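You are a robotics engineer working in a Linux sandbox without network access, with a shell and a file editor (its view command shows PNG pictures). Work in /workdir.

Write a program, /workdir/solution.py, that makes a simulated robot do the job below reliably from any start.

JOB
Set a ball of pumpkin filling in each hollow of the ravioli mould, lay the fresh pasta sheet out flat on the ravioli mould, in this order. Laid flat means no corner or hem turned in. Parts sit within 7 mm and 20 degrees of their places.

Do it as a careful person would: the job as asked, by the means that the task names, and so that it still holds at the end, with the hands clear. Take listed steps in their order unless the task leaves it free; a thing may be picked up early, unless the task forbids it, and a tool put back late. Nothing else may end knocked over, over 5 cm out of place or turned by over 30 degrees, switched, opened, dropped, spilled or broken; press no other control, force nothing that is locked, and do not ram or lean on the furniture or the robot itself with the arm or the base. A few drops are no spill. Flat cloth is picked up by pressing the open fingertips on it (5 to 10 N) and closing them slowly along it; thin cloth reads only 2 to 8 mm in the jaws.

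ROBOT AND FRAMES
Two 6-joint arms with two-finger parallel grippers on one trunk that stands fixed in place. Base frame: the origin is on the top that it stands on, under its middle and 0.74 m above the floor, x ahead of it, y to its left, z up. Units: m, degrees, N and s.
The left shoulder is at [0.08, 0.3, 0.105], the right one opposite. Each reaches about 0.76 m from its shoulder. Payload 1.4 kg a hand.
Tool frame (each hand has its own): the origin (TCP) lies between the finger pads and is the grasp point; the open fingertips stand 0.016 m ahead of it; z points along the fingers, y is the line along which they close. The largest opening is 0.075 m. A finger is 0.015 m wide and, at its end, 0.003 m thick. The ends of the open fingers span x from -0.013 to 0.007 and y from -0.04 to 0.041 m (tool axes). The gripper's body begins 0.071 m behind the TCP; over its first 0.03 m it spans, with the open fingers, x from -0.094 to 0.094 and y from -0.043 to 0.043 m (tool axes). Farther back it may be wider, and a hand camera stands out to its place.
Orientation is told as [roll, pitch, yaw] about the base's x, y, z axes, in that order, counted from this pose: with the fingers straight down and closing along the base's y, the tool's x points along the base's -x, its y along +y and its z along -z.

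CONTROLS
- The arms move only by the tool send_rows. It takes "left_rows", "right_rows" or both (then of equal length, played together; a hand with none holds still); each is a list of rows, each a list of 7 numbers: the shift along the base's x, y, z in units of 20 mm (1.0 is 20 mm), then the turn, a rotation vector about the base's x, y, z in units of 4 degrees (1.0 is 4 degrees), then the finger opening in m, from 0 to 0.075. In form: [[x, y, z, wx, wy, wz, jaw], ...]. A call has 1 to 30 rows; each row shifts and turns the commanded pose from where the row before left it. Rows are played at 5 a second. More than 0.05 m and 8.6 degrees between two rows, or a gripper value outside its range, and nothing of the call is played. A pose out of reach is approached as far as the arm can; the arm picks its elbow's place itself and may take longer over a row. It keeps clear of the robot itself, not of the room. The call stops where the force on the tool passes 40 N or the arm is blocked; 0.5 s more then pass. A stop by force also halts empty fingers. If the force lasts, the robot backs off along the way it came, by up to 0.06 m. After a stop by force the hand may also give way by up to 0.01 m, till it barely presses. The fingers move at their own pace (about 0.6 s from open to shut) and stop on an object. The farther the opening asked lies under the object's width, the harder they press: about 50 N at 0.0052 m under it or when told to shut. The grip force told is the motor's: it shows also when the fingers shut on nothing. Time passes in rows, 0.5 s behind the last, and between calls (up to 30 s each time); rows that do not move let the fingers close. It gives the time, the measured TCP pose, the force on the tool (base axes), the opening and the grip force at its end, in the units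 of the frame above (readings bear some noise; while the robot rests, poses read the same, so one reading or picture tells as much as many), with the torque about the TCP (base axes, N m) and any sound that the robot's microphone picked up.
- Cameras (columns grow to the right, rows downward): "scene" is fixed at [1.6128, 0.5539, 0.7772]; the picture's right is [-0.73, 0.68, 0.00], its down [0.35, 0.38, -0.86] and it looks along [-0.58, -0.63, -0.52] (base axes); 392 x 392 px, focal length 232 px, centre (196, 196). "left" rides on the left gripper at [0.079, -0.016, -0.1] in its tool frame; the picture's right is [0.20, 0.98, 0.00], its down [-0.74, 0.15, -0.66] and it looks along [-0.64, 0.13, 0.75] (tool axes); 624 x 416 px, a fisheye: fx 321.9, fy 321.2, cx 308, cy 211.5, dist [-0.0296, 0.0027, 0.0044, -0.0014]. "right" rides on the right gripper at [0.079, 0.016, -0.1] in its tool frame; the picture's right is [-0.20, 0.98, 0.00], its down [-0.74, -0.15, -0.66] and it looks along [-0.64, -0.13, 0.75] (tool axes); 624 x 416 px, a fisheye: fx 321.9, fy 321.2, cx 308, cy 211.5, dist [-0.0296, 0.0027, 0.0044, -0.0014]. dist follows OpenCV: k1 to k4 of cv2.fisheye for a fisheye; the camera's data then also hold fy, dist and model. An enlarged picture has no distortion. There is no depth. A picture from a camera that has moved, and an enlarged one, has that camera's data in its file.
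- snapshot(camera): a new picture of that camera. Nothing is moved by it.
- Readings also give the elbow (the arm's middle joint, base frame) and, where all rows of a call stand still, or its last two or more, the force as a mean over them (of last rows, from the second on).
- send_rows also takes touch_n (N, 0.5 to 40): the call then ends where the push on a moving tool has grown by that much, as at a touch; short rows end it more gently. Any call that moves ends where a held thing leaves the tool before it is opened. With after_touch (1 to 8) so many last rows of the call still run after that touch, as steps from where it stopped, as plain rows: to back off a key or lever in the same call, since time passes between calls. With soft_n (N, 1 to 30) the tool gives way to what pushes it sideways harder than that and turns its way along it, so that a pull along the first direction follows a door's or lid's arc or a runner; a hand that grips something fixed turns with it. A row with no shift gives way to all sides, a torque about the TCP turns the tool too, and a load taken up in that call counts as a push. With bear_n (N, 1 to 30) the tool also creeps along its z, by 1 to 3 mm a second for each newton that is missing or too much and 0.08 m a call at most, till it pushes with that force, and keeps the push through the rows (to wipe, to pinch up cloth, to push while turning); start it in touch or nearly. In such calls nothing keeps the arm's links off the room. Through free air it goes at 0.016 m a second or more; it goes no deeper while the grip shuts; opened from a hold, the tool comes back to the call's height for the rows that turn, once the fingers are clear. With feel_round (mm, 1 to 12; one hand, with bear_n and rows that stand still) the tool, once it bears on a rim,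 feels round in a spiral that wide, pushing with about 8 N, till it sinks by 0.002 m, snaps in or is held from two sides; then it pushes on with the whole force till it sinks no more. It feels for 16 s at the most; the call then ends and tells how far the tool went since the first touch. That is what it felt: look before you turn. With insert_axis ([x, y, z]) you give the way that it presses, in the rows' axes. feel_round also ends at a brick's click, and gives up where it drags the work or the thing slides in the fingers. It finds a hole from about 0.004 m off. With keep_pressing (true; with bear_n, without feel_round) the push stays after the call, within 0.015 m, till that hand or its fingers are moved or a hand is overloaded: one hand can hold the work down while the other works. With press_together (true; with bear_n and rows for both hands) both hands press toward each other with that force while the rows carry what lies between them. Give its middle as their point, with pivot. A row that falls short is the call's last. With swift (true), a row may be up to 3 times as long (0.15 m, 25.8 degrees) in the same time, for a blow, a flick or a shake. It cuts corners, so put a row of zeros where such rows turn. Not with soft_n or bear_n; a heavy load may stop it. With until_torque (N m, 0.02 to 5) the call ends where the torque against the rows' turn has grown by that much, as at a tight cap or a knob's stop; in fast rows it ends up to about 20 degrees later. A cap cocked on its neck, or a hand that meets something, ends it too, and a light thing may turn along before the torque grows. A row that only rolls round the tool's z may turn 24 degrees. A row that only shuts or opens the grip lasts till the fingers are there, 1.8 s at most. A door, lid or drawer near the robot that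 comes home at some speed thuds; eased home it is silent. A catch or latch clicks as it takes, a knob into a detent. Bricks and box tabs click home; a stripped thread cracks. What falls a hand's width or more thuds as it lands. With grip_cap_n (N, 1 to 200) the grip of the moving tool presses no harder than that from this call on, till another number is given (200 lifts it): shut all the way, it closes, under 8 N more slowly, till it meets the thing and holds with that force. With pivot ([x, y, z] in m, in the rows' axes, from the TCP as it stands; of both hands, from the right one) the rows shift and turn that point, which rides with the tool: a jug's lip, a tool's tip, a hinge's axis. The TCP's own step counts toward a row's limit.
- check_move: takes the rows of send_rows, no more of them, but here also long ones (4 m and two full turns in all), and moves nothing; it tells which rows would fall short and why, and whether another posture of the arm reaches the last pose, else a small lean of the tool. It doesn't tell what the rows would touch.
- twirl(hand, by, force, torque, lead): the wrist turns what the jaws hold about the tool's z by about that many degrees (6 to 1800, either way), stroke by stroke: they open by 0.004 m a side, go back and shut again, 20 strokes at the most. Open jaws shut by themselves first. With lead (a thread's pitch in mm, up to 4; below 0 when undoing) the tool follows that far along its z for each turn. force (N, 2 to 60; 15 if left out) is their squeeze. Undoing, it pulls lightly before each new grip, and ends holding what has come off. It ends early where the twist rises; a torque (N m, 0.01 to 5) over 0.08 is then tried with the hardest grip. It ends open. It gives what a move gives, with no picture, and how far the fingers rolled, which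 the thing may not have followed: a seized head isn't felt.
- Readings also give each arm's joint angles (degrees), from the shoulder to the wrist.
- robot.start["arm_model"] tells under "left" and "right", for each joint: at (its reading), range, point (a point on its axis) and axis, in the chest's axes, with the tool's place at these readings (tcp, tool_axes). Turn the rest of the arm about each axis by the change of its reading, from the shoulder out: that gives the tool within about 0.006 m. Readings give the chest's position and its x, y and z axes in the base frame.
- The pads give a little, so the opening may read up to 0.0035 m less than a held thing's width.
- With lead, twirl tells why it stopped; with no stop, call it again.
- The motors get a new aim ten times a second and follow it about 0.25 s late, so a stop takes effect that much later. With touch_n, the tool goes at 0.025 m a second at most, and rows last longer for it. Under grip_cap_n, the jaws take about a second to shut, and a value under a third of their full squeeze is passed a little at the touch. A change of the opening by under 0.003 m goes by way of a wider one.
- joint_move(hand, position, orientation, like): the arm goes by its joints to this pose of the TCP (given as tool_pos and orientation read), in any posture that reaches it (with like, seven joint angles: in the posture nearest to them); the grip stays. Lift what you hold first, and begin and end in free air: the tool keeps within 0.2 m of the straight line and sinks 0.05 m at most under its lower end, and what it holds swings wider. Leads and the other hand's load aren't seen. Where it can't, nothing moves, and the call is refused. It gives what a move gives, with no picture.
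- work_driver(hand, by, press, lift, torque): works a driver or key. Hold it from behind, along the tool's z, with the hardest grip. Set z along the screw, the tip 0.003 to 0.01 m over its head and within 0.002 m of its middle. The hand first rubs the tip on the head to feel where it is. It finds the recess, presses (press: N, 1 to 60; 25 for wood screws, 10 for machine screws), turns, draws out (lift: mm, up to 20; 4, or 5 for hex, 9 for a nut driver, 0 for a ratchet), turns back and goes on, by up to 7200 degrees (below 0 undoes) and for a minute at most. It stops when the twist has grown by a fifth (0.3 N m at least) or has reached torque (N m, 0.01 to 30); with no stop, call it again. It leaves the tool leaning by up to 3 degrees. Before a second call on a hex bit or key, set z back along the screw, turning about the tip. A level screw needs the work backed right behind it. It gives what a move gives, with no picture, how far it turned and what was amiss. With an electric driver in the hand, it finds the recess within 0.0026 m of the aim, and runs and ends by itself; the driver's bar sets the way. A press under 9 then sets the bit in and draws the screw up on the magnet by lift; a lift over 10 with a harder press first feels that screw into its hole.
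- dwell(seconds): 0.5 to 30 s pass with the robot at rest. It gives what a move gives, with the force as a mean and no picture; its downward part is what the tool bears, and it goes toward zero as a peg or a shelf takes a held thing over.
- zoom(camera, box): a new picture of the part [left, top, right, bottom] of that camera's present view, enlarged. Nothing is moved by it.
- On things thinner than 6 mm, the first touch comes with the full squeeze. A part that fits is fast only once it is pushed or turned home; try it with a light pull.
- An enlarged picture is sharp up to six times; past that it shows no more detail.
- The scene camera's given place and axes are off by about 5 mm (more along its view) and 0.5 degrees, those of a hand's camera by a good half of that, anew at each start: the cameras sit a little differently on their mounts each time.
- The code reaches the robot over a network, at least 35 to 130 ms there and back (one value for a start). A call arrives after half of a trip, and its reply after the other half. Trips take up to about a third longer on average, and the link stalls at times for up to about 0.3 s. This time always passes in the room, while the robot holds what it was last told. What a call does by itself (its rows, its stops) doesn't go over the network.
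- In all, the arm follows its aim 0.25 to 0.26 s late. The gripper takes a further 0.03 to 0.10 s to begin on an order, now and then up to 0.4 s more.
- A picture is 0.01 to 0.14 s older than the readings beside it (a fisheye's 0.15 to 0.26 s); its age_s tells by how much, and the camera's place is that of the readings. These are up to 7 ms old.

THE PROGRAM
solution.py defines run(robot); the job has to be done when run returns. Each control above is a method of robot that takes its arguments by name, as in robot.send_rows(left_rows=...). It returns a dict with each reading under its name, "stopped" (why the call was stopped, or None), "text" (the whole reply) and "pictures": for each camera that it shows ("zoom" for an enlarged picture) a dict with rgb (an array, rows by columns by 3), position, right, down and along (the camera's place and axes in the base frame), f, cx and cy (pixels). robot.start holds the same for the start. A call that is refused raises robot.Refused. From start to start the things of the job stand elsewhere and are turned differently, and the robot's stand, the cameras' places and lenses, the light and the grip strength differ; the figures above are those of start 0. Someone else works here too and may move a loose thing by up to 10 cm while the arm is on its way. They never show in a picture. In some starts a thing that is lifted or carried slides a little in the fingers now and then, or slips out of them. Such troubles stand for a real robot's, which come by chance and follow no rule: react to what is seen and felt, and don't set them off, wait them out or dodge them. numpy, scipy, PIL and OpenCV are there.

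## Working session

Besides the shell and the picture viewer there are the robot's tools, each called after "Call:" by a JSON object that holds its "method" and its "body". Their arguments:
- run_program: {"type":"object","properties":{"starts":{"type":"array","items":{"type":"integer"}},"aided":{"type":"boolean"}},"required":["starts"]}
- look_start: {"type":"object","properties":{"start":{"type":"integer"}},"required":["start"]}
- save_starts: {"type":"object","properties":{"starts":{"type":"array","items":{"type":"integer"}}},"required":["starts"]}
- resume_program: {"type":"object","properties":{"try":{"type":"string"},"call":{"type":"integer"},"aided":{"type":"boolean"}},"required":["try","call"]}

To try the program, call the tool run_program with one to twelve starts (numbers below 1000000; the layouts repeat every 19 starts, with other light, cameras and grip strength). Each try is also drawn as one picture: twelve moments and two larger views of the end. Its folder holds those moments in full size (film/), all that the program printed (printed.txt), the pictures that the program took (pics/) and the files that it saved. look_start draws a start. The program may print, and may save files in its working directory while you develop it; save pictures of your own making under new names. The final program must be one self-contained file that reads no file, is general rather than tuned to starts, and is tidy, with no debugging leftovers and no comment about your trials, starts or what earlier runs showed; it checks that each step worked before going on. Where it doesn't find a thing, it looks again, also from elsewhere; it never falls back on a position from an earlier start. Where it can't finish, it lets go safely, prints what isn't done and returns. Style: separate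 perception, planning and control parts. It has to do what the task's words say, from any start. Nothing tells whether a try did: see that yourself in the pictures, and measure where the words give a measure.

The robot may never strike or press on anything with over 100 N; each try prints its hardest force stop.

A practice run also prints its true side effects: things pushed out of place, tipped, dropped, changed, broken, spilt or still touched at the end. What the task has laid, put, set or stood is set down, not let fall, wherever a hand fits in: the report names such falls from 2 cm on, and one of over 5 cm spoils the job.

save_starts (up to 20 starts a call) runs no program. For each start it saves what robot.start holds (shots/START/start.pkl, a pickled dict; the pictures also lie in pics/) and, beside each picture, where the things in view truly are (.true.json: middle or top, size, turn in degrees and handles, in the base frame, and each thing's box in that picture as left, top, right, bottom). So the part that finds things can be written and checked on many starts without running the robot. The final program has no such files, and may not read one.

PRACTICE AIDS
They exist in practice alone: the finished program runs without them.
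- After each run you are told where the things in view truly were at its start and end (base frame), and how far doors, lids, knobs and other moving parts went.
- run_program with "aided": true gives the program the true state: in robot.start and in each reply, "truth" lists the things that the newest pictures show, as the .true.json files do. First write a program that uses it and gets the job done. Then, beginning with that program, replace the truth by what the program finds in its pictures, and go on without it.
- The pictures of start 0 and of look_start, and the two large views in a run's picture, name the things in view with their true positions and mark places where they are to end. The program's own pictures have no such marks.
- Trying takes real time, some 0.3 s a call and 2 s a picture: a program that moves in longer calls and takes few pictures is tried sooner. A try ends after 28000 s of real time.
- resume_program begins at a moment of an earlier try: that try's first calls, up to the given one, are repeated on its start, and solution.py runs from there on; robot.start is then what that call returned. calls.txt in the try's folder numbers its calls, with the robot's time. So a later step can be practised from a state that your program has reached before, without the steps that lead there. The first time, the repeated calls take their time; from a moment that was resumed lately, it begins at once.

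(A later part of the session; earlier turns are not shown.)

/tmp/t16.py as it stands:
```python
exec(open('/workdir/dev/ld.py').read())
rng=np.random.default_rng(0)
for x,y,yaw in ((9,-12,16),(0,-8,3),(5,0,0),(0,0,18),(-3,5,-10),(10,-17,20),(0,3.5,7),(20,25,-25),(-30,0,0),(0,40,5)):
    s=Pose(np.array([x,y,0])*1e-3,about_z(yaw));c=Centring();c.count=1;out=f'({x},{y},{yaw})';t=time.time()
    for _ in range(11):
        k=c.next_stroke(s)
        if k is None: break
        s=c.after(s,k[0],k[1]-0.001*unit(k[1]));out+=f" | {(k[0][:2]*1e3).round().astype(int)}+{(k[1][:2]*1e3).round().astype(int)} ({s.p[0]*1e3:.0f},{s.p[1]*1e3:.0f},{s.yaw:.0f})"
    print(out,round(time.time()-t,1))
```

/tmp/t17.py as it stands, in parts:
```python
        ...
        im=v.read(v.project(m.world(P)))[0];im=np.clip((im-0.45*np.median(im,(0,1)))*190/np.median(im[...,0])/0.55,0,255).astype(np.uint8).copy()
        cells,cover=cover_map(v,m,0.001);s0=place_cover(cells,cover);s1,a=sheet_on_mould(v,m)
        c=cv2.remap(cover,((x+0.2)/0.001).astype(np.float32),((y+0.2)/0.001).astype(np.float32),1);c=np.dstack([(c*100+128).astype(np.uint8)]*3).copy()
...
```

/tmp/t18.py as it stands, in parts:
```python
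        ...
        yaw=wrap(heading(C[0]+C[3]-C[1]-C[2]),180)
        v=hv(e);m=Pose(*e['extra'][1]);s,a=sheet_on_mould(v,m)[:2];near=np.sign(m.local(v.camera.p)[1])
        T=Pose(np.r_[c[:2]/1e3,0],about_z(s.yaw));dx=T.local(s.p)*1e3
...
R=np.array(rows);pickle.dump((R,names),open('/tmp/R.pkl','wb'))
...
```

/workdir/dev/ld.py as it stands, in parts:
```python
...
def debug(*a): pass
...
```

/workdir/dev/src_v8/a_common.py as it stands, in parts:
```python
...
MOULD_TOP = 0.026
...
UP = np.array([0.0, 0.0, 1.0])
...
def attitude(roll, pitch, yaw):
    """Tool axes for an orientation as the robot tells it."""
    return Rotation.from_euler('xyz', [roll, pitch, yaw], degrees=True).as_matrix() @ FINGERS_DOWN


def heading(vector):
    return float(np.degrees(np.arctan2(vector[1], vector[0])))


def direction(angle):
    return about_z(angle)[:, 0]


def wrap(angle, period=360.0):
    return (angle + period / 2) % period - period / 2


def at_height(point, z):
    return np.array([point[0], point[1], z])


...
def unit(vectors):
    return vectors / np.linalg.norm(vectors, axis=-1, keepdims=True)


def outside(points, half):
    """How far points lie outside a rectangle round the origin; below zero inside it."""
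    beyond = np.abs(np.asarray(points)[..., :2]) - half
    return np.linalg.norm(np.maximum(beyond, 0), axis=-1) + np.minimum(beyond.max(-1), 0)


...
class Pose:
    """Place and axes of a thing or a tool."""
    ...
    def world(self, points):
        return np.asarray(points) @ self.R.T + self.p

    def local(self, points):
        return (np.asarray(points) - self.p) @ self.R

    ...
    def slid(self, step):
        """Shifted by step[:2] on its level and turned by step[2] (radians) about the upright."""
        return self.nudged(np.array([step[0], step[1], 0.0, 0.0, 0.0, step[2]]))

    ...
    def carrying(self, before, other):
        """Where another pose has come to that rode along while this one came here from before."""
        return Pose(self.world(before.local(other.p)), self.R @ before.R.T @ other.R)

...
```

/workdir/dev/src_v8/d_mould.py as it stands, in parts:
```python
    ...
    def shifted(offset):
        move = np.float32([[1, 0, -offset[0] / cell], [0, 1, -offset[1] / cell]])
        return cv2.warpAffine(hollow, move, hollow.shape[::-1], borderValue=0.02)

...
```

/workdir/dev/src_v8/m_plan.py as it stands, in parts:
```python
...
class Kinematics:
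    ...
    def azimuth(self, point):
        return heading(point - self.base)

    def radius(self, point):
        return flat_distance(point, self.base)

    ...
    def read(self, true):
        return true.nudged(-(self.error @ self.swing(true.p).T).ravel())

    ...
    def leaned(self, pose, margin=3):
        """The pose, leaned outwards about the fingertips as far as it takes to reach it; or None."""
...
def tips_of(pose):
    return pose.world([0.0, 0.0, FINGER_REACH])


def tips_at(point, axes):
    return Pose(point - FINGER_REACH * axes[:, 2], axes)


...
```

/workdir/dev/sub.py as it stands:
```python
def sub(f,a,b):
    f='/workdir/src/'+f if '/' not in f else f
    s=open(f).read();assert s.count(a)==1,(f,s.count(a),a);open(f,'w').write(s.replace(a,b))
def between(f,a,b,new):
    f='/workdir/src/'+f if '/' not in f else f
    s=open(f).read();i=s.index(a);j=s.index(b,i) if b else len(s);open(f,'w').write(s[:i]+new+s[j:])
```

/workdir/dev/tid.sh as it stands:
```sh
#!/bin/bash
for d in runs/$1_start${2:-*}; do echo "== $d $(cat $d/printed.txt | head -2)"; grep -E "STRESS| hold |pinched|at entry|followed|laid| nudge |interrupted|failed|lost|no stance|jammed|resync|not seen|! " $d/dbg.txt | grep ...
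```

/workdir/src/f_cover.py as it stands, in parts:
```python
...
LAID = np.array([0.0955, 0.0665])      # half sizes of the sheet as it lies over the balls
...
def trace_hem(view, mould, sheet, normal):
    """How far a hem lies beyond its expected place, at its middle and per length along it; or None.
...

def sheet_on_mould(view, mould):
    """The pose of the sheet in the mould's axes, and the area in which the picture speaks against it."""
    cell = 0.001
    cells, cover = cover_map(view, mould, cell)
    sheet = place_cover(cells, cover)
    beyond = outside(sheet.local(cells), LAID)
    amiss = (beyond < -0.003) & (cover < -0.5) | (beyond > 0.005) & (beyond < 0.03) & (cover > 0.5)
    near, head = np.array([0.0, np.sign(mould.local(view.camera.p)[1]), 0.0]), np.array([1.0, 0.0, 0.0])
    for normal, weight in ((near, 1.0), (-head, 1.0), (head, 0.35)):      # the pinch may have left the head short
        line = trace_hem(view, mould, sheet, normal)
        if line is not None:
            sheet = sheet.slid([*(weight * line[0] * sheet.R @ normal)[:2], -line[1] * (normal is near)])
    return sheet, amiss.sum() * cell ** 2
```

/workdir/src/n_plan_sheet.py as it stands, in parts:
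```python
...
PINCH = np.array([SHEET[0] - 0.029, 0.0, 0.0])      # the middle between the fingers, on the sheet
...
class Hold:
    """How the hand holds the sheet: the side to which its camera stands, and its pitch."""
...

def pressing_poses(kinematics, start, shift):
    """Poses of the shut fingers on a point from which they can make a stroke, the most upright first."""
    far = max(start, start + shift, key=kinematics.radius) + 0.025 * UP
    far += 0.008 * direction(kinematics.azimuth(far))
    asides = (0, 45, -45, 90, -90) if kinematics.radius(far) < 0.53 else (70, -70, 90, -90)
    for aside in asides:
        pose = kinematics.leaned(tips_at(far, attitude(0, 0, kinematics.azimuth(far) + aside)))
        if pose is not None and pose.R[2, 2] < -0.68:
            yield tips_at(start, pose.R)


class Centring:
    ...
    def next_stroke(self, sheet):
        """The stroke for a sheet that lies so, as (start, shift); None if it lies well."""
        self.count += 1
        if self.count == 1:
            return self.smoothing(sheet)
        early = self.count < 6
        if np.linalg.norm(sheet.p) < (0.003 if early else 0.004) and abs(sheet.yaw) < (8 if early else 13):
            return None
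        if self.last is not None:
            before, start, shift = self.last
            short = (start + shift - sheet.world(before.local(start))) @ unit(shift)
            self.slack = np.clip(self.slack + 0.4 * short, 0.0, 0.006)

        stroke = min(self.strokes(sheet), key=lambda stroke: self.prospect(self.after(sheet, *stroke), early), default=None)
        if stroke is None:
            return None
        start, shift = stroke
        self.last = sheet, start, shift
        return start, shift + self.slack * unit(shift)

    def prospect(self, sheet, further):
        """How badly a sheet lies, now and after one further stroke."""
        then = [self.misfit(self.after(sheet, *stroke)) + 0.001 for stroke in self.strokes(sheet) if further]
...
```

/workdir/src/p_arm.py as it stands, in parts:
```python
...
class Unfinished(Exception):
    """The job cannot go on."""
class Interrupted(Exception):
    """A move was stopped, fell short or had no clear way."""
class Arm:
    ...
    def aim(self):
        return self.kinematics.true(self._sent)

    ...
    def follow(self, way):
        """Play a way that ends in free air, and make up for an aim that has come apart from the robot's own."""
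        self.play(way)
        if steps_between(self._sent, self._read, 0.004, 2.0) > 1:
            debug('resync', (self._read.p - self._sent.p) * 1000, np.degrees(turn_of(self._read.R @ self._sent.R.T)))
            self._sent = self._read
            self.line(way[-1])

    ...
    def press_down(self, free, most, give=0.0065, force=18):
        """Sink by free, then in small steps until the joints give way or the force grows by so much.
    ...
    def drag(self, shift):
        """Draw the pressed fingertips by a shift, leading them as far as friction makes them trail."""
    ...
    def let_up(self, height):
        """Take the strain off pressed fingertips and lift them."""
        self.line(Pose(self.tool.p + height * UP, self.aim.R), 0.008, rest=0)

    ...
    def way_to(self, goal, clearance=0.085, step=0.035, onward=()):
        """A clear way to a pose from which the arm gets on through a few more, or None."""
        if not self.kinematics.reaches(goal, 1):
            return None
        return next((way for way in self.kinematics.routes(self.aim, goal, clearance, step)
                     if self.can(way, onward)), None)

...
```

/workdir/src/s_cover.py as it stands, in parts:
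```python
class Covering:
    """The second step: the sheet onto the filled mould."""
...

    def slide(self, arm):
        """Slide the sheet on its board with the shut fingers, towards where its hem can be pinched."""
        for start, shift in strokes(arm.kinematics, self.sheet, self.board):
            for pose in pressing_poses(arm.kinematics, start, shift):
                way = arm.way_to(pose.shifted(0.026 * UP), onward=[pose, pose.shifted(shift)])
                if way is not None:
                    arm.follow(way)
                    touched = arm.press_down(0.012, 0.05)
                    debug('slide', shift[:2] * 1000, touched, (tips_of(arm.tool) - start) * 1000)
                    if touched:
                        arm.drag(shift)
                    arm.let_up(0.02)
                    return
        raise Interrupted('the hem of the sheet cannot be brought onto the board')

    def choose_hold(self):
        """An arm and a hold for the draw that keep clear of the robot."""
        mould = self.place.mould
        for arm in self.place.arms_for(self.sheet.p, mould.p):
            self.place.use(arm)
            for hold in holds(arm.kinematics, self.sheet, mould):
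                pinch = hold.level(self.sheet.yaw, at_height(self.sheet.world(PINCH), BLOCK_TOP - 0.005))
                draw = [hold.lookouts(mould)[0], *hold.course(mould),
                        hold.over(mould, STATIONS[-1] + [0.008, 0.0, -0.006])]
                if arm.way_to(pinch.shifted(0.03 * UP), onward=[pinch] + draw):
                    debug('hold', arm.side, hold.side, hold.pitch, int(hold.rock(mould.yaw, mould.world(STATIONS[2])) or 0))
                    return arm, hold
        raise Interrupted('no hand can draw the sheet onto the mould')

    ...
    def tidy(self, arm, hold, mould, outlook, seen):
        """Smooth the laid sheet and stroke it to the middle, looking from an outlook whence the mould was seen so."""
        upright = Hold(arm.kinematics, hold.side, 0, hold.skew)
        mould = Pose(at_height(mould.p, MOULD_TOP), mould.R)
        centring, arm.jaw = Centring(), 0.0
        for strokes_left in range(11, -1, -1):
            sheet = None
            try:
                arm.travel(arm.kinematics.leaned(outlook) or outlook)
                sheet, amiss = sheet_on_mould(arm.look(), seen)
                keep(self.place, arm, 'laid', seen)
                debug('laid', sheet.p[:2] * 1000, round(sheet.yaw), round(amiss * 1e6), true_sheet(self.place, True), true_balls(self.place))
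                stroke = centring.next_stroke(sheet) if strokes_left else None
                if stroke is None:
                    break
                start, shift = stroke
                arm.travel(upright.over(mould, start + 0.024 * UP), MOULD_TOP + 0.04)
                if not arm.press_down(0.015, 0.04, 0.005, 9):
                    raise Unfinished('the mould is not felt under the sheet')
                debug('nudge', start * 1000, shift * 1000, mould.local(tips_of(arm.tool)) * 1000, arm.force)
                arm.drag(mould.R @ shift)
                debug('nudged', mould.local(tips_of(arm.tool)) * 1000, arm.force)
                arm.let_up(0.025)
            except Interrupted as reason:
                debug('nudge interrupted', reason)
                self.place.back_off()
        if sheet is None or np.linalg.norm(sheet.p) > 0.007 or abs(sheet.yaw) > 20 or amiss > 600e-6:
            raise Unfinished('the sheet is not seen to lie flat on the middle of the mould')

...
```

```bash
cd /workdir && python3 - <<'EOF'
exec(open('dev/sub.py').read())
f='src/n_plan_sheet.py'
s=open(f).read()
s=s[:s.index('def pressing_poses(')]+'''def pressing_poses(kinematics, start, shift, yaws=()):
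    """Poses of the shut fingers on a point from which they can make a stroke; those with given yaws first."""
    far = max(start, start + shift, key=kinematics.radius) + 0.025 * UP
    far += 0.008 * direction(kinematics.azimuth(far))
    asides = (0, 45, -45, 90, -90) if kinematics.radius(far) < 0.53 else (70, -70, 90, -90)
    for yaw in (*yaws, *(kinematics.azimuth(far) + aside for aside in asides)):
        pose = kinematics.leaned(tips_at(far, attitude(0, 0, yaw)))
        if pose is not None and pose.R[2, 2] < -0.68:
            yield tips_at(start, pose.R)


class Centring:
    """Strokes of a fingertip that smooth a laid sheet and draw it to the middle of the mould.

    They keep to the lanes between the hollows, and begin near the edge that leads. All is told in the mould's axes.
    """

    LANES = [(np.array([x, 0.0, 0.0]), np.array([0.0, sign, 0.0]), 0.059) for x in (-0.031, 0.031) for sign in (-1, 1)]
    LANES += [(np.zeros(3), np.array([sign, 0.0, 0.0]), 0.087) for sign in (-1, 1)]      # middle, way and length
    GYRATION = 0.06                # of the friction under the sheet

    def __init__(self):
        self.count = self.smoothings = 0
        self.slack = 0.001         # the part of a stroke that the sheet does not follow
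        self.last = None           # the sheet's pose before the last stroke, and that stroke

    def next_stroke(self, sheet, rucked):
        """The stroke for a sheet that lies so, as (start, shift); None if it lies well."""
        self.count += 1
        self.learn_slack(sheet)
        early = self.count < 7
        if self.smoothings == 0 or rucked and early and self.smoothings < 3:
            if self.count > 3 or sheet.p[0] < 0.004 and abs(sheet.world(PINCH)[1]) < 0.012 and abs(sheet.yaw) < 12:
                return self.smoothing(sheet)
        elif np.linalg.norm(sheet.p) < (0.003 if early else 0.004) and abs(sheet.yaw) < (9 if early else 14):
            return None
        stroke = min(self.strokes(sheet), key=lambda way: self.prospect(self.after(sheet, *way), early), default=None)
        if stroke is None:
            return None
        start, shift = stroke
        self.last = sheet, start, shift
        return start, shift + self.slack * unit(shift)

    def learn_slack(self, sheet):
        if self.last is not None:
            before, start, shift = self.last
            short = (start + shift - sheet.world(before.local(start))) @ unit(shift)
            self.slack, self.last = np.clip(self.slack + 0.4 * short, -0.001, 0.005), None

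    def smoothing(self, sheet):
        """Draw out the ridge that the pinch has left beside the leading hem."""
        self.smoothings += 1
        x = np.clip(sheet.p[0], -0.02, 0.006)
        return np.array([LAID[0] - 0.026 + x, 0.0, 0.0]), np.array([max(0.011 - x, 0.01), 0.0, 0.0])

    def strokes(self, sheet):
        """All strokes that begin well on the sheet and end on the mould's top."""
        along = np.arange(-0.03, 0.13, 0.002)
        for (middle, way, end), length in itertools.product(self.LANES, np.arange(0.003, 0.022, 0.002)):
            places = middle + along[:, None] * way
            inside = -outside(sheet.local(places), LAID)
            ahead = along[inside > 0].max(initial=0) - along
            fit = (inside > 0.018) & (ahead < 0.05) & (along + length < end)
            if fit.any():
                yield places[fit][-1], length * way

    def after(self, sheet, start, shift):
        """Where a stroke leaves the sheet, which turns as it trails the fingertip."""
        lever = start - sheet.p
        angle = np.cross(lever, shift)[2] / (lever @ lever + self.GYRATION ** 2)
        return sheet.slid([shift[0] + angle * lever[1], shift[1] - angle * lever[0], angle])

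    def prospect(self, sheet, further):
        """How badly a sheet lies, now and after one further stroke."""
        def misfit(pose):
            return np.hypot(np.linalg.norm(pose.p), 0.0006 * pose.yaw)

        then = [misfit(self.after(sheet, *stroke)) + 0.001 for stroke in self.strokes(sheet) if further]
        return 0.2 * misfit(sheet) + min(then + [misfit(sheet)])
'''
open(f,'w').write(s)
f='src/f_cover.py'
between(f,"def sheet_on_mould(","    cell = 0.001",'''def sheet_on_mould(view, mould):
    """The sheet's pose in the mould's axes, whether its head is rucked, and the area that speaks against that pose."""
''')
between(f,"    for normal, weight in ((near","    return sheet, amiss.sum()",'''    for normal in (near, -head):
        line = trace_hem(view, mould, sheet, normal)
        if line is not None:
            sheet = sheet.slid([*(line[0] * sheet.R @ normal)[:2], -line[1] * (normal is near)])
    line = trace_hem(view, mould, sheet, head)
    short = 0.008 if line is None else -line[0]
    sheet = sheet.shifted((0.001 - 0.35 * short) * sheet.R @ head)      # a ruck takes up length near the head
''')
sub(f,"return sheet, amiss.sum() * cell ** 2","return sheet, short > 0.0065, amiss.sum() * cell ** 2")
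f='src/s_cover.py'
between(f,"    def slide(self, arm):","    def choose_hold(",'''    def slide(self, arm):
        """Slide the sheet on its board with the shut fingers, towards where its hem can be pinched."""
        for start, shift in strokes(arm.kinematics, self.sheet, self.board):
            if self.poise(arm, start, shift):
                touched = arm.press_down(0.012, 0.05)
                debug('slide', shift[:2] * 1000, touched, (tips_of(arm.tool) - start) * 1000)
                if touched:
                    arm.drag(shift)
                arm.let_up(0.02)
                return
        raise Interrupted('the hem of the sheet cannot be brought onto the board')

    @staticmethod
    def poise(arm, start, shift, yaws=()):
        """Bring the shut fingers over the start of a stroke that they can make; whether there is a way to."""
        ways = (arm.way_to(pose.shifted(0.026 * UP), onward=[pose, pose.shifted(shift)])
                for pose in pressing_poses(arm.kinematics, start, shift, yaws))
        way = next(filter(None, ways), None)
        if way is not None:
            arm.follow(way)
        return way is not None

''')
between(f,"        upright = Hold(arm.kinematics, hold.side, 0, hold.skew)\n","        mould = Pose(at_height(mould.p, MOULD_TOP)","")
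sub(f,"sheet, amiss = sheet_on_mould(","sheet, rucked, amiss = sheet_on_mould(")
sub(f,"round(amiss * 1e6), true_sheet","round(amiss * 1e6), 'RUCK' * int(rucked), true_sheet")
sub(f,"centring.next_stroke(sheet)","centring.next_stroke(sheet, rucked)")
between(f,"                start, shift = stroke\n","                debug('nudge', start",'''                start, shift = stroke
                if not self.poise(arm, mould.world(start), mould.R @ (shift + 0.015 * unit(shift)), [yaw]):
                    raise Interrupted('no hand pose serves for the stroke')
                if not arm.press_down(0.017, 0.042, 0.005, 9):
                    raise Unfinished('the mould is not felt under the sheet')
''')
sub(f,"        centring, arm.jaw = Centring(), 0.0\n","        centring, yaw, arm.jaw = Centring(), mould.yaw + hold.skew + 90 * hold.side, 0.0\n")
sub(f,"debug('nudge', start * 1000, shift * 1000, mould","debug('nudge', start * 1000, shift * 1000, round(wrap(heading(arm.aim.R[:, 1]) - 90 - yaw)), round(np.degrees(np.arccos(-arm.aim.R[2, 2]))), mould")
EOF
sed -i 's/s,a=sheet_on_mould(v,m)$/s,_,a=sheet_on_mould(v,m)/; s/s1,a=sheet_on_mould(v,m)/s1,_,a=sheet_on_mould(v,m)/' /tmp/t15.py /tmp/t13.py /tmp/t17.py; sed -i 's/s,a=sheet_on_mould(v,m)\[:2\]/s,_,a=sheet_on_mould(v,m)/' /tmp/t18.py
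sed -i 's/c=Centring();c.count=1/c=Centring();c.count=1;c.smoothings=1/; s/c.next_stroke(s)/c.next_stroke(s,False)/' /tmp/t16.py; python3 /tmp/t16.py; python3 /tmp/t15.py; sed -n '/def leaned/,/def line/p' src/m_plan.py; sed -i 's/(nudge \\\[\[^\]\]\*\\\] \\\[\[^\]\]\*\\\])/(nudge \\[[^]]*\\] \\[[^]]*\\] -?[0-9]+ [0-9]+)/' dev/tid.sh; grep -o 's/(nudge.\{50\}' dev/tid.sh
```

```text
(9,-12,16) | [-31  26]+[ 0 20] (5,2,9) | [-72   0]+[-6  0] (-0,2,9) | [ 31 -40]+[  0 -18] (3,-12,5) | [-31  32]+[ 0 16] (-0,0,0) 1.1
(0,-8,3) | [-31  38]+[ 0 10] (-2,-0,1) 0.2
(5,0,0) | [-72   0]+[-6  0] (0,0,0) 0.2
(0,0,18) | [-31  36]+[ 0 22] (-4,18,12) | [ 31 -24]+[  0 -22] (1,0,5) 0.5
(-3,5,-10) | [-31 -38]+[  0 -18] (-6,-10,-6) | [31 34]+[ 0 14] (-3,1,-2) | [74  0]+[4 0] (-0,1,-2) 0.8
(10,-17,20) | [-31  18]+[ 0 22] (5,-1,12) | [ 31 -42]+[  0 -16] (8,-15,9) | [-31  28]+[ 0 20] (3,0,3) | [-74   0]+[-4  0] (0,0,3) 0.9
(0,3.5,7) | [ 31 -40]+[  0 -14] (3,-8,3) | [-31  38]+[ 0 10] (1,-0,1) 0.5
(20,25,-25) | [-31  -4]+[  0 -22] (16,12,-16) | [-31 -24]+[  0 -22] (11,-3,-8) | [-66   0]+[-12   0] (-1,-3,-8) 0.6
(-30,0,0) | [46  0]+[22  0] (-9,0,0) | [68  0]+[10  0] (0,0,0) 0.5
(0,40,5) | [-31 -10]+[  0 -22] (-5,22,10) | [ 31 -20]+[  0 -22] (0,5,4) | [ 31 -40]+[ 0 -6] (1,0,2) 0.6
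first 28 mean [0.1 0.  0.4] sd [2.1 1.2 1. ] max [4.3 3.6 2.1]
later 88 mean [0.1 0.  0.1] sd [1.3 1.4 1.4] max [3.8 3.4 4.5]
    def leaned(self, pose, margin=3):
        """The pose, leaned outwards about the fingertips as far as it takes to reach it; or None."""
        axis = -direction(self.azimuth(pose.p) + 90)
        for lean in range(0, 66, 3):
            candidate = tips_at(tips_of(pose), turn(axis * np.radians(lean)) @ pose.R)
            if self.reaches(candidate, margin):
                return candidate
        return None

    def line(self, start, goal, step):
s/(nudge \[[^]]*\] \[[^]]*\] -?[0-9]+ [0-9]+).*/\1/; s/ +/
```

```bash
cd /workdir && python3 - <<'EOF'
exec(open('dev/sub.py').read())
sub('src/n_plan_sheet.py',"0.0006 * pose.yaw)","0.0007 * max(abs(pose.yaw) - 4, 0))")
EOF
cat > dev/stress.py <<'EOF'
_course,_lay=Hold.course,Covering.lay
_S=[]
def _rng(mould): return np.random.default_rng(int(abs(mould.p[0]*1e7))%100000)
def _c(self,mould,offset=0.0):
    if not _S:
        rng=_rng(mould);_S[:]=[0,rng.uniform(-0.008,0.008),np.radians(rng.choice([-1,1,1])*rng.uniform(6,12))] if rng.random()<0.5 else [0,0,0]
        debug('STRESS',round(_S[1]*1000),round(np.degrees(_S[2])))
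    return _course(self,mould.slid(_S),offset)
def _l(self,arm,hold,mould,offset):
    if any(_S): return _lay(self,arm,hold,mould,offset)
    rng=_rng(mould);step=[*(rng.uniform(0.04,0.1)*direction(rng.uniform(0,360))[:2]),np.radians(rng.uniform(-20,20))];fake=mould.slid(step)
    debug('STRESS moved',fake.local(mould.p)*1000,round(-np.degrees(step[2])))
    hold.apparent=fake.carrying(mould,hold.apparent);hold.balls=fake.world(mould.local(hold.balls))
    now=_lay(self,arm,hold,fake,offset);debug('STRESS found',mould.local(now.p)*1000,round(now.yaw-mould.yaw,1))
    return now
Hold.course,Covering.lay=_c,_l
EOF
python3 /tmp/t16.py | head -7; dev/build.sh dev/stress.py
```

```text
(9,-12,16) | [-31  26]+[ 0 18] (5,1,10) | [-72   0]+[-6  0] (0,1,10) | [ 31 -42]+[  0 -10] (2,-7,8) | [-31  36]+[ 0 10] (-0,1,5) 1.0
(0,-8,3) | [-31  38]+[0 6] (-1,-4,2) | [31 44]+[0 6] (0,1,3) 0.6
(5,0,0) | [-72   0]+[-6  0] (0,0,0) 0.2
(0,0,18) | [-31  36]+[ 0 22] (-4,18,12) | [ 31 -24]+[  0 -22] (1,0,5) 0.5
(-3,5,-10) | [74  0]+[6 0] (2,5,-10) | [-31 -38]+[  0 -14] (-1,-6,-6) | [31 38]+[0 8] (1,-0,-4) 0.7
(10,-17,20) | [-31  18]+[ 0 22] (5,-1,12) | [-74   0]+[-6  0] (0,-1,12) | [-31  40]+[ 0 16] (-3,11,8) | [ 31 -32]+[  0 -14] (0,1,4) 0.9
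(0,3.5,7) | [ 31 -40]+[ 0 -6] (1,-1,6) 0.2
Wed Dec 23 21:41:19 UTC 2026
```

Call:
{"method": "run_program", "body": {"starts": [115,116,117,118,119,120,121,122,123,124,125,126], "aided": true}}

```text
start 115: the program crashed; ended at 365 s after 323 calls; force stops 0; side effects: rv sheet is still touched; picture: runs/057_start115/film.png
truly, at the start (base frame, m): ravioli mould middle [0.206, 0.22, 0.013], turned -95.0 degrees; pumpkin filling ball middle [0.104, 0.591, 0.018], turned -90.0 degrees; pumpkin filling ball middle [0.102, 0.52, 0.018], turned -137.0 degrees; pumpkin filling ball middle [0.092, 0.455, 0.018], turned 102.0 degrees; pumpkin filling ball middle [0.178, 0.579, 0.018], turned 169.0 degrees; pumpkin filling ball middle [0.175, 0.516, 0.018], turned 48.0 degrees; pumpkin filling ball middle [0.165, 0.45, 0.018], turned -98.0 degrees; fresh pasta sheet middle [0.131, -0.076, 0.016], its own corners [[0.069, 0.018, 0.001], [0.07, -0.172, 0.001], [0.191, -0.166, 0.029], [0.191, 0.018, 0.032]], 95% lying open; ravioli mould top [0.206, 0.22, 0.026], turned -95.0 degrees; pasta board middle [0.187, -0.112, 0.014], turned -109.0 degrees; white platter middle [0.136, 0.518, 0.006], turned -95.0 degrees
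truly, at the end (base frame, m): ravioli mould middle [0.206, 0.22, 0.013], turned -95.0 degrees; fresh pasta sheet middle [0.208, 0.224, 0.032], its own corners [[0.155, 0.325, 0.026], [0.132, 0.14, 0.027], [0.257, 0.125, 0.028], [0.282, 0.303, 0.027]], 100% lying open; ravioli mould top [0.206, 0.22, 0.026], turned -95.0 degrees; pasta board middle [0.187, -0.112, 0.014], turned -109.0 degrees; white platter middle [0.136, 0.518, 0.006], turned -95.0 degrees
solution.py:1878: RuntimeWarning: invalid value encountered in arccos
  debug('nudge', start * 1000, shift * 1000, round(wrap(heading(arm.aim.R[:, 1]) - 90 - yaw)), round(np.degrees(np.arccos(-arm.aim.R[2, 2]))), mould.local(tips_of(arm.tool)) * 1000, arm.force)
CRASH ValueError('cannot convert float NaN to integer') [('run', 2073), ('run', 2021), ('run', 1743), ('carry', 1856), ('tidy', 1878)]

start 116: the program ran to its end; ended at 369 s after 338 calls; force stops 0; side effects: none; picture: runs/057_start116/film.png
truly, at the start (base frame, m): ravioli mould middle [0.4, 0.122, 0.013], turned 49.0 degrees; pumpkin filling ball middle [0.254, -0.11, 0.018], turned -117.0 degrees; fresh pasta sheet middle [0.597, 0.287, 0.024], its own corners [[0.573, 0.178, 0.001], [0.707, 0.312, 0.01], [0.617, 0.396, 0.029], [0.487, 0.265, 0.029]], 99% lying open; ravioli mould top [0.4, 0.122, 0.026], turned 49.0 degrees; pasta board middle [0.587, 0.313, 0.014], turned 37.0 degrees; white platter middle [0.18, -0.131, 0.006], turned 45.0 degrees
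truly, at the end (base frame, m): ravioli mould middle [0.4, 0.122, 0.013], turned 49.0 degrees; fresh pasta sheet middle [0.396, 0.121, 0.032], its own corners [[0.377, 0.009, 0.026], [0.508, 0.143, 0.026], [0.414, 0.23, 0.028], [0.288, 0.1, 0.027]], 100% lying open; ravioli mould top [0.4, 0.122, 0.026], turned 49.0 degrees; white platter middle [0.18, -0.131, 0.006], turned 45.0 degrees

start 117: the program ran to its end; ended at 320 s after 295 calls; force stops 0; side effects: none; picture: runs/057_start117/film.png
truly, at the start (base frame, m): ravioli mould middle [0.387, 0.072, 0.013], turned 50.0 degrees; pumpkin filling ball middle [0.254, -0.11, 0.018], turned -117.0 degrees; fresh pasta sheet middle [0.597, 0.286, 0.024], its own corners [[0.575, 0.178, 0.001], [0.711, 0.307, 0.023], [0.617, 0.395, 0.029], [0.49, 0.266, 0.015]], 99% lying open; ravioli mould top [0.387, 0.072, 0.026], turned 50.0 degrees; pasta board middle [0.615, 0.325, 0.014], turned 30.0 degrees; white platter middle [0.18, -0.131, 0.006], turned 45.0 degrees
truly, at the end (base frame, m): ravioli mould middle [0.387, 0.072, 0.013], turned 50.0 degrees; fresh pasta sheet middle [0.388, 0.07, 0.032], its own corners [[0.389, -0.042, 0.025], [0.493, 0.112, 0.026], [0.385, 0.18, 0.025], [0.288, 0.025, 0.026]], 100% lying open; ravioli mould top [0.387, 0.072, 0.026], turned 50.0 degrees; white platter middle [0.18, -0.131, 0.006], turned 45.0 degrees

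start 118: the program ran to its end; ended at 303 s after 285 calls; force stops 0; side effects: none; picture: runs/057_start118/film.png
truly, at the start (base frame, m): ravioli mould middle [0.391, 0.091, 0.013], turned 53.0 degrees; pumpkin filling ball middle [0.156, -0.208, 0.018], turned 49.0 degrees; pumpkin filling ball middle [0.204, -0.157, 0.018], turned 1.0 degrees; pumpkin filling ball middle [0.254, -0.114, 0.018], turned -119.0 degrees; pumpkin filling ball middle [0.108, -0.15, 0.018], turned -52.0 degrees; pumpkin filling ball middle [0.152, -0.105, 0.018], turned -174.0 degrees; pumpkin filling ball middle [0.202, -0.062, 0.018], turned 41.0 degrees; fresh pasta sheet middle [0.597, 0.287, 0.025], its own corners [[0.572, 0.177, 0.009], [0.704, 0.313, 0.001], [0.617, 0.396, 0.029], [0.487, 0.266, 0.029]], 99% lying open; ravioli mould top [0.391, 0.091, 0.026], turned 53.0 degrees; pasta board middle [0.569, 0.286, 0.014], turned 49.0 degrees; white platter middle [0.18, -0.133, 0.006], turned 43.0 degrees
truly, at the end (base frame, m): ravioli mould middle [0.391, 0.091, 0.013], turned 53.0 degrees; fresh pasta sheet middle [0.391, 0.093, 0.032], its own corners [[0.393, -0.022, 0.026], [0.497, 0.135, 0.026], [0.388, 0.203, 0.026], [0.291, 0.054, 0.028]], 100% lying open; ravioli mould top [0.391, 0.091, 0.026], turned 53.0 degrees

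start 119: the program ran to its end; ended at 342 s after 293 calls; force stops 0; side effects: none; picture: runs/057_start119/film.png
truly, at the start (base frame, m): ravioli mould middle [0.404, 0.093, 0.013], turned 61.0 degrees; pumpkin filling ball middle [0.252, -0.109, 0.018], turned -121.0 degrees; fresh pasta sheet middle [0.598, 0.286, 0.026], its own corners [[0.577, 0.172, 0.026], [0.704, 0.308, 0.001], [0.618, 0.396, 0.029], [0.497, 0.264, 0.001]], 99% lying open; ravioli mould top [0.404, 0.093, 0.026], turned 61.0 degrees; pasta board middle [0.595, 0.302, 0.014], turned 75.0 degrees; white platter middle [0.177, -0.126, 0.006], turned 42.0 degrees
truly, at the end (base frame, m): ravioli mould middle [0.404, 0.093, 0.013], turned 61.0 degrees; fresh pasta sheet middle [0.403, 0.095, 0.032], its own corners [[0.419, -0.017, 0.027], [0.504, 0.15, 0.03], [0.387, 0.204, 0.026], [0.308, 0.046, 0.027]], 100% lying open; ravioli mould top [0.404, 0.093, 0.026], turned 61.0 degrees; white platter middle [0.177, -0.126, 0.006], turned 42.0 degrees

start 120: the program ran to its end; ended at 341 s after 269 calls; force stops 0; side effects: none; picture: runs/057_start120/film.png
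truly, at the start (base frame, m): ravioli mould middle [0.396, 0.1, 0.013], turned 42.0 degrees; fresh pasta sheet middle [0.598, 0.287, 0.024], its own corners [[0.578, 0.18, 0.001], [0.703, 0.309, 0.001], [0.617, 0.396, 0.029], [0.494, 0.266, 0.001]], 98% lying open; ravioli mould top [0.396, 0.1, 0.026], turned 42.0 degrees; pasta board middle [0.615, 0.334, 0.014], turned 76.0 degrees; white platter middle [0.183, -0.129, 0.006], turned 52.0 degrees
truly, at the end (base frame, m): ravioli mould middle [0.396, 0.1, 0.013], turned 42.0 degrees; fresh pasta sheet middle [0.396, 0.099, 0.032], its own corners [[0.37, -0.01, 0.027], [0.508, 0.112, 0.027], [0.422, 0.205, 0.027], [0.288, 0.085, 0.027]], 99% lying open; ravioli mould top [0.396, 0.1, 0.026], turned 42.0 degrees; white platter middle [0.183, -0.129, 0.006], turned 52.0 degrees

start 121: the program ran to its end; ended at 460 s after 909 calls; force stops 0; side effects: none; picture: runs/057_start121/film.png
truly, at the start (base frame, m): ravioli mould middle [0.387, 0.077, 0.013], turned 31.0 degrees; pumpkin filling ball middle [0.255, -0.112, 0.018], turned -121.0 degrees; fresh pasta sheet middle [0.597, 0.287, 0.027], its own corners [[0.577, 0.172, 0.029], [0.703, 0.311, 0.001], [0.617, 0.396, 0.029], [0.488, 0.266, 0.019]], 100% lying open; ravioli mould top [0.387, 0.077, 0.026], turned 31.0 degrees; pasta board middle [0.591, 0.29, 0.014], turned 60.0 degrees; white platter middle [0.18, -0.128, 0.006], turned 42.0 degrees
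truly, at the end (base frame, m): ravioli mould middle [0.387, 0.077, 0.013], turned 31.0 degrees; fresh pasta sheet middle [0.387, 0.078, 0.032], its own corners [[0.344, -0.022, 0.027], [0.5, 0.07, 0.027], [0.433, 0.178, 0.028], [0.28, 0.087, 0.027]], 99% lying open; ravioli mould top [0.387, 0.077, 0.026], turned 31.0 degrees; white platter middle [0.18, -0.128, 0.006], turned 42.0 degrees

start 122: the program ran to its end; ended at 333 s after 303 calls; force stops 0; side effects: none; picture: runs/057_start122/film.png
truly, at the start (base frame, m): ravioli mould middle [0.403, 0.08, 0.013], turned 42.0 degrees; pumpkin filling ball middle [0.253, -0.114, 0.018], turned -118.0 degrees; fresh pasta sheet middle [0.596, 0.287, 0.019], its own corners [[0.571, 0.176, 0.001], [0.706, 0.31, 0.001], [0.619, 0.395, 0.029], [0.488, 0.265, 0.029]], 96% lying open; ravioli mould top [0.403, 0.08, 0.026], turned 42.0 degrees; pasta board middle [0.553, 0.316, 0.014], turned 57.0 degrees; white platter middle [0.179, -0.134, 0.006], turned 44.0 degrees
truly, at the end (base frame, m): ravioli mould middle [0.402, 0.08, 0.013], turned 42.0 degrees; fresh pasta sheet middle [0.4, 0.079, 0.032], its own corners [[0.385, -0.034, 0.026], [0.511, 0.105, 0.026], [0.415, 0.189, 0.025], [0.293, 0.053, 0.026]], 100% lying open; ravioli mould top [0.402, 0.08, 0.026], turned 42.0 degrees; white platter middle [0.179, -0.134, 0.006], turned 44.0 degrees

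start 123: the program crashed; ended at 305 s after 277 calls; force stops 0; side effects: rv sheet is still touched; picture: runs/057_start123/film.png
truly, at the start (base frame, m): ravioli mould middle [0.213, 0.207, 0.013], turned -80.0 degrees; pumpkin filling ball middle [0.09, 0.589, 0.018], turned -87.0 degrees; pumpkin filling ball middle [0.092, 0.518, 0.018], turned -134.0 degrees; pumpkin filling ball middle [0.085, 0.453, 0.018], turned 105.0 degrees; pumpkin filling ball middle [0.165, 0.581, 0.018], turned 172.0 degrees; pumpkin filling ball middle [0.165, 0.518, 0.018], turned 51.0 degrees; pumpkin filling ball middle [0.159, 0.452, 0.018], turned -95.0 degrees; fresh pasta sheet middle [0.131, -0.075, 0.023], its own corners [[0.07, 0.02, 0.001], [0.072, -0.17, 0.003], [0.193, -0.166, 0.029], [0.193, 0.018, 0.029]], 99% lying open; ravioli mould top [0.213, 0.207, 0.026], turned -80.0 degrees; pasta board middle [0.162, -0.072, 0.014], turned -94.0 degrees; white platter middle [0.126, 0.518, 0.006], turned -92.0 degrees
truly, at the end (base frame, m): ravioli mould middle [0.212, 0.207, 0.013], turned -80.0 degrees; pumpkin filling ball middle [0.193, 0.141, 0.021], turned 140.0 degrees; pumpkin filling ball middle [0.172, 0.266, 0.021], turned 11.0 degrees; fresh pasta sheet middle [0.218, 0.203, 0.032], its own corners [[0.124, 0.257, 0.026], [0.196, 0.093, 0.023], [0.31, 0.147, 0.018], [0.235, 0.31, 0.03]], 98% lying open; ravioli mould top [0.212, 0.207, 0.026], turned -80.0 degrees; white platter middle [0.126, 0.518, 0.006], turned -92.0 degrees; pasta board middle [0.162, -0.072, 0.014], turned -94.0 degrees
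solution.py:1878: RuntimeWarning: invalid value encountered in arccos
  debug('nudge', start * 1000, shift * 1000, round(wrap(heading(arm.aim.R[:, 1]) - 90 - yaw)), round(np.degrees(np.arccos(-arm.aim.R[2, 2]))), mould.local(tips_of(arm.tool)) * 1000, arm.force)
CRASH ValueError('cannot convert float NaN to integer') [('run', 2073), ('run', 2021), ('run', 1743), ('carry', 1856), ('tidy', 1878)]

start 124: the program ran to its end; ended at 352 s after 305 calls; force stops 0; side effects: none; picture: runs/057_start124/film.png
truly, at the start (base frame, m): ravioli mould middle [0.4, 0.097, 0.013], turned 43.0 degrees; pumpkin filling ball middle [0.264, -0.112, 0.018], turned -113.0 degrees; fresh pasta sheet middle [0.597, 0.287, 0.019], its own corners [[0.572, 0.176, 0.001], [0.707, 0.311, 0.001], [0.619, 0.395, 0.029], [0.489, 0.265, 0.029]], 97% lying open; ravioli mould top [0.4, 0.097, 0.026], turned 43.0 degrees; pasta board middle [0.567, 0.333, 0.014], turned 50.0 degrees; white platter middle [0.192, -0.138, 0.006], turned 49.0 degrees
truly, at the end (base frame, m): ravioli mould middle [0.4, 0.097, 0.013], turned 43.0 degrees; fresh pasta sheet middle [0.399, 0.097, 0.032], its own corners [[0.382, -0.016, 0.027], [0.51, 0.119, 0.027], [0.416, 0.206, 0.027], [0.292, 0.074, 0.027]], 100% lying open; ravioli mould top [0.4, 0.097, 0.026], turned 43.0 degrees; white platter middle [0.192, -0.138, 0.006], turned 49.0 degrees

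start 125: the program crashed; ended at 351 s after 309 calls; force stops 0; side effects: rv sheet is still touched; picture: runs/057_start125/film.png
truly, at the start (base frame, m): ravioli mould middle [0.371, 0.086, 0.013], turned 33.0 degrees; pumpkin filling ball middle [0.253, -0.102, 0.018], turned -117.0 degrees; fresh pasta sheet middle [0.596, 0.288, 0.023], its own corners [[0.571, 0.178, 0.001], [0.705, 0.313, 0.001], [0.617, 0.396, 0.029], [0.487, 0.266, 0.026]], 99% lying open; ravioli mould top [0.371, 0.086, 0.026], turned 33.0 degrees; pasta board middle [0.597, 0.33, 0.014], turned 45.0 degrees; white platter middle [0.179, -0.124, 0.006], turned 46.0 degrees
truly, at the end (base frame, m): ravioli mould middle [0.371, 0.086, 0.013], turned 33.0 degrees; fresh pasta sheet middle [0.376, 0.089, 0.031], its own corners [[0.328, -0.014, 0.028], [0.489, 0.084, 0.027], [0.418, 0.191, 0.027], [0.268, 0.091, 0.029]], 100% lying open; ravioli mould top [0.371, 0.086, 0.026], turned 33.0 degrees; white platter middle [0.179, -0.124, 0.006], turned 46.0 degrees; pasta board middle [0.597, 0.33, 0.014], turned 45.0 degrees
solution.py:1878: RuntimeWarning: invalid value encountered in arccos
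  debug('nudge', start * 1000, shift * 1000, round(wrap(heading(arm.aim.R[:, 1]) - 90 - yaw)), round(np.degrees(np.arccos(-arm.aim.R[2, 2]))), mould.local(tips_of(arm.tool)) * 1000, arm.force)
CRASH ValueError('cannot convert float NaN to integer') [('run', 2073), ('run', 2021), ('run', 1743), ('carry', 1856), ('tidy', 1878)]

start 126: the program ran to its end; ended at 363 s after 302 calls; force stops 0; side effects: none; picture: runs/057_start126/film.png
truly, at the start (base frame, m): ravioli mould middle [0.38, 0.093, 0.013], turned 32.0 degrees; pumpkin filling ball middle [0.25, -0.099, 0.018], turned -114.0 degrees; fresh pasta sheet middle [0.597, 0.287, 0.016], its own corners [[0.576, 0.177, 0.001], [0.71, 0.312, 0.007], [0.617, 0.393, 0.029], [0.487, 0.266, 0.022]], 96% lying open; ravioli mould top [0.38, 0.093, 0.026], turned 32.0 degrees; pasta board middle [0.578, 0.351, 0.014], turned 18.0 degrees; white platter middle [0.177, -0.124, 0.006], turned 49.0 degrees
truly, at the end (base frame, m): ravioli mould middle [0.38, 0.093, 0.013], turned 32.0 degrees; fresh pasta sheet middle [0.381, 0.097, 0.032], its own corners [[0.328, -0.005, 0.027], [0.494, 0.083, 0.026], [0.431, 0.195, 0.027], [0.275, 0.112, 0.026]], 100% lying open; ravioli mould top [0.38, 0.093, 0.026], turned 32.0 degrees
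```

```bash
cd /workdir && sed -i 's/np.arccos(-arm.aim.R\[2, 2\])/np.arccos(min(1, -arm.aim.R[2, 2]))/' src/s_cover.py && dev/build.sh && sed -i 's/|resync|/|/' dev/tid.sh && dev/tid.sh 057
```

```text
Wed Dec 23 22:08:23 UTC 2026
== runs/057_start115 solution.py:1878: RuntimeWarning: invalid value encountered in arccos
  debug('nudge', start * 1000, shift * 1000, round(wrap(heading(arm.aim.R[:, 1]) - 90 - yaw)), round(np.degrees(np.arccos(-arm.aim.R[2, 2]))), mould.local(tips_of(arm.tool)) * 1000, arm.force)

218 STRESS -3 -11
219 hold left -1 0 0
251 pinched 3.2
253 balls at entry [0.7 0.9 0.3 0.8 0.4 0.4] 3.2
265 laid [-0.5 -8.7] -5 6 RUCK TRUE [2,-8,6] 0.97 > [31. 36.] [0. 8.] 28 0
291 laid [ 1.9 -4.4] -3 4 RUCK TRUE [2,-3,6] 0.96 > [71.4 0.] [10. 0.] 56 0
315 laid [ 4.8 -4.7] -3 12 TRUE [5,-2,6] 1.0
== runs/057_start116 

170 STRESS 5 -10
171 hold left 1 -15 0
203 pinched 2.2
205 balls at entry [0.6 2.5 2.3 1.6 1.6] 2.2
217 laid [-8.2 -2. ] -14 219 RUCK TRUE [-4,-1,6] 0.98 > [72. 0.] [10. 0.] 0 0
235 laid [-4.7 -0.3] -14 170 TRUE [-4,0,5] 1.0 > [-31. -42.] [ 0. -18.2] 0 0
251 laid [ -9.5 -20.8] -7 157 TRUE [-9,-21,5] 0.98 > [31. 22.] [ 0. 20.9] 0 0
266 laid [-4.9 -6.1] 0 126 RUCK TRUE [-5,-5,6] 1.0 > [64.6 0.] [15.9 0.] 0 0
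282 laid [ 2.1 -7.1] -1 66 TRUE [4,-7,6] 1.0 > [-31. 40.] [0. 9.5] 0 6
299 laid [-2.7 1.7] -3 71 TRUE [-1,2,6] 1.0 > [ 31. -48.] [ 0. -7.1] 0 0
317 laid [ 0.1 -6.6] -5 28 TRUE [2,-6,6] 1.0 > [31. 38.] [0. 6.1] 0 3
333 laid [ 0.4 -3.1] -4 8 TRUE [3,-2,6] 1.0
== runs/057_start117 

95 ! ["left hand out of reach, approached as far as the arm can: row 1 (row 1: the arm would meet the robot's body; short by 0.003
95 interrupted out of reach
217 STRESS -3 9
218 hold left 1 -21 0
248 pinched 2.8
250 balls at entry [1.8 1.7 1.7] 2.8
260 laid [ 1.5 -0.9] 10 168 RUCK TRUE [3,-1,6] 0.98 > [71. 0.] [10. 0.] 0 0
276 laid [ 3.2 -2.2] 9 101 TRUE [3,-2,6] 1.0 > [-31. 40.] [0. 6.] 0 9
291 laid [1.7 1.9] 8 150 TRUE [1,2,6] 1.0
== runs/057_start118 

89 ! ["left hand out of reach, approached as far as the arm can: row 1 (row 1: the arm would meet the robot's body; short by 0.003
89 interrupted out of reach
173 STRESS -3 9
174 hold left 1 -15 0
204 pinched 1.5
206 balls at entry [1.8 1.9 1.8] 1.5
216 laid [ 1.9 -8.9] 20 440 RUCK TRUE [4,-9,5] 0.99 > [-31. 30.] [ 0. 22.] 0 9
231 laid [-3.6 6. ] 13 235 RUCK TRUE [-3,6,6] 0.99 > [ 31. -34.] [ 0. -18.8] 0 0
248 laid [ -3.8 -17.4] 11 181 RUCK TRUE [-3,-18,5] 0.98 > [65.7 0.] [14.8 0.] 0 0
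264 laid [ 2.4 -17.7] 9 297 TRUE [3,-19,5] 1.0 > [-31. 24.] [ 0. 20.] 0 6
281 laid [-1.6 -0.9] 5 33 TRUE [-2,-1,6] 1.0
== runs/057_start119 

187 STRESS 0 0
188 hold left 1 -24 0
222 pinched 2.0
222 STRESS moved [-56.8 -43.9] -6
224 balls at entry [inf inf inf] 2.0
228 mould followed [-55.9 -43.5] -5.5
230 mould followed [-2.7 -0.7] -0.4
238 STRESS found [-1.8 -0.3] 0.3
242 laid [-3.3 -0.3] 4 42 RUCK TRUE [-3,-2,6] 0.98 > [66.2 0.] [14.3 0.] 0 3
258 laid [ 2.9 -2.5] 2 0 TRUE [0,-4,6] 1.0 > [-74. 0.] [-4. 0.] 0 3
272 laid [-0.6 -3. ] 2 10 TRUE [-3,-4,6] 1.0 > [31. 46.] [0. 3.8] 0 12
289 laid [-1.1 -1. ] 0 2 TRUE [-1,-2,6] 1.0
== runs/057_start120 

184 STRESS 0 0
185 hold left 1 -33 0
218 pinched 3.3
218 STRESS moved [43.1 21.] -19
220 balls at entry [17.1] 3.3
222 mould followed [42.1 17.1] -18.8
224 mould followed [0.5 4.3] -0.2
230 STRESS found [0.8 0.4] -0.1
234 laid [7.1 2. ] -2 95 RUCK TRUE [4,2,7] 0.97  > [-70. 0.] [-8. 0.] 0 3
249 laid [-2.7 2.5] 1 0 RUCK TRUE [-1,1,6] 0.98  > [66.8 0.] [13.7 0.] 0 0
265 laid [-0.3 0.4] 0 66 TRUE [1,1,6] 0.99 
== runs/057_start121 

304 no stance [ 98.2 -248.5 18. ]
446 take failed left [413.4 13.6 -0.1] pitch -12 50.4
705 no stance [ 49.5 -187.6 18. ]
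795 no stance [ 167.5 -264.3 -19.1]
825 STRESS 0 0
826 hold left 1 -18 12
856 ! ['stopped in row 7 (left hand): the held thing left the tool; the commanded pose is now the measured one'] [0.5584, 0.2444, 
858 pinched 3.0
858 STRESS moved [-66.5 46.1] 5
860 balls at entry [46.2 10.5 7.4 57.5] 2.9
862 mould followed [-64.5 50.6] 4.4
864 mould followed [-2.5 -4.4] 0.3
870 STRESS found [-0.2 0.] 0.0
874 laid [2.3 2.9] -3 532 RUCK TRUE [3,4,7] 0.94 > [71.8 0.] [10. 0.] 0 0
890 laid [1.7 3.3] -4 213 TRUE [2,3,6] 0.99 > [-31. -42.] [ 0. -6.] 0 0
905 laid [-0.6 -1. ] 0 123 TRUE [-1,-1,6] 0.99
== runs/057_start122 

140 take failed left [ 196.2 -172.4 23.9] pitch -16 50.2
206 STRESS 1 8
207 hold left 1 -21 0
240 pinched 2.2
242 balls at entry [1.1 1.2 1.4] 2.2
252 laid [-0.3 1.2] 6 60 TRUE [1,2,6] 0.98 > [69.2 0.] [11.3 0.] 0 0
268 laid [-2. 0.9] 5 1 RUCK TRUE [-1,2,6] 1.0 > [67.5 0.] [13. 0.] 0 0
284 laid [12.8 -0.3] 5 78 TRUE [12,0,6] 1.0 > [-64. 0.] [-14. 0.] 0 0
299 laid [ 1.9 -0.8] 6 40 TRUE [2,-1,6] 1.0
== runs/057_start123 solution.py:1878: RuntimeWarning: invalid value encountered in arccos
  debug('nudge', start * 1000, shift * 1000, round(wrap(heading(arm.aim.R[:, 1]) - 90 - yaw)), round(np.degrees(np.arccos(-arm.aim.R[2, 2]))), mould.local(tips_of(arm.tool)) * 1000, arm.force)

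173 STRESS -7 8
174 hold left -1 0 4
206 pinched 3.1
208 balls at entry [0.5 0.3 0.3 0.6 0.3 0.2] 3.1
220 laid [-1.8 -6. ] 0 635 RUCK TRUE [0,-10,6] 0.95 > [67.7 0.] [12.8 0.] 0 0
236 laid [ 1. -5.] 0 721 TRUE [3,-13,5] 0.98 > [-31. 42.] [0. 6.] 0 0
253 laid [ 1. -6.] 0 641 TRUE [1,-10,5] 0.98 > [-31. 42.] [ 0. 10.4] 0 0
269 laid [-2. -4.4] 15 355 RUCK TRUE [-4,-3,6] 0.98
== runs/057_start124 

105 take failed left [ 223. -154.3 18.8] pitch -20 50.2
176 STRESS -8 10
177 hold left 1 -21 4
210 pinched 3.1
212 balls at entry [1.7 1.2 1.1] 3.1
223 laid [7.6 7.5] 12 276 RUCK TRUE [11,7,7] 0.97 > [-70. 0.] [-10. 0.] 0 3
238 laid [1.7 6.9] 12 200 RUCK TRUE [2,6,6] 0.99 > [ 31. -36.] [ 0. -19.3] 0 0
253 laid [ 2.9 -13.1] 10 305 TRUE [4,-13,5] 0.98 > [72.4 0.] [10. 0.] 0 0
270 laid [ 4.6 -15.2] 8 272 TRUE [5,-15,5] 0.99 > [-31. 28.] [ 0. 19.7] 0 12
287 laid [-0.8 0.3] 3 0 RUCK TRUE [-1,0,6] 1.0 > [68.7 0.] [11.8 0.] 0 0
301 laid [ 1.2 -0.5] 4 33 TRUE [1,-1,6] 1.0
== runs/057_start125 solution.py:1878: RuntimeWarning: invalid value encountered in arccos
  debug('nudge', start * 1000, shift * 1000, round(wrap(heading(arm.aim.R[:, 1]) - 90 - yaw)), round(np.degrees(np.arccos(-arm.aim.R[2, 2]))), mould.local(tips_of(arm.tool)) * 1000, arm.force)

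12 take failed left [233.4 -24.4 18. ] pitch 0 50.0
37 take failed left [185.9 -68.4 18. ] pitch -4 50.0
75 take failed left [158.9 -89.5 18.5] pitch -4 50.3
249 STRESS 0 0
250 hold left 1 -30 0
283 pinched 2.0
283 STRESS moved [-43. 25.9] 8
286 balls at entry [27. 40.1 57.4] 2.0
288 mould followed [-42.9 26.3] 8.7
291 mould followed [-1.2 -0.7] 0.1
297 STRESS found [-1. -0.4] 0.4
301 laid [-0.7 0.4] -1 73 RUCK TRUE [-4,-1,6] 0.99
== runs/057_start126 

204 STRESS 4 -8
205 hold left 1 -6 16
236 pinched 3.1
239 balls at entry [1.2 1.6 1.8 1.2 1.8] 3.1
248 laid [-5.6 3.2] -10 72 RUCK TRUE [-4,3,6] 0.98 > [63.9 0.] [16.6 0.] 0 0
264 laid [2.6 7.2] -13 188 TRUE [4,6,5] 1.0 > [-31. -34.] [ 0. -20.] 0 0
282 laid [ -2.6 -12.8] -6 168 TRUE [-4,-13,6] 1.0 > [31. 32.] [ 0. 14.1] 0 3
298 laid [-0.7 -1.9] -4 22 TRUE [-3,-3,6] 1.0
```

```bash
cd /workdir && python3 /tmp/t13.py 057_start123:0:1:3
```

```text
(no output)
```

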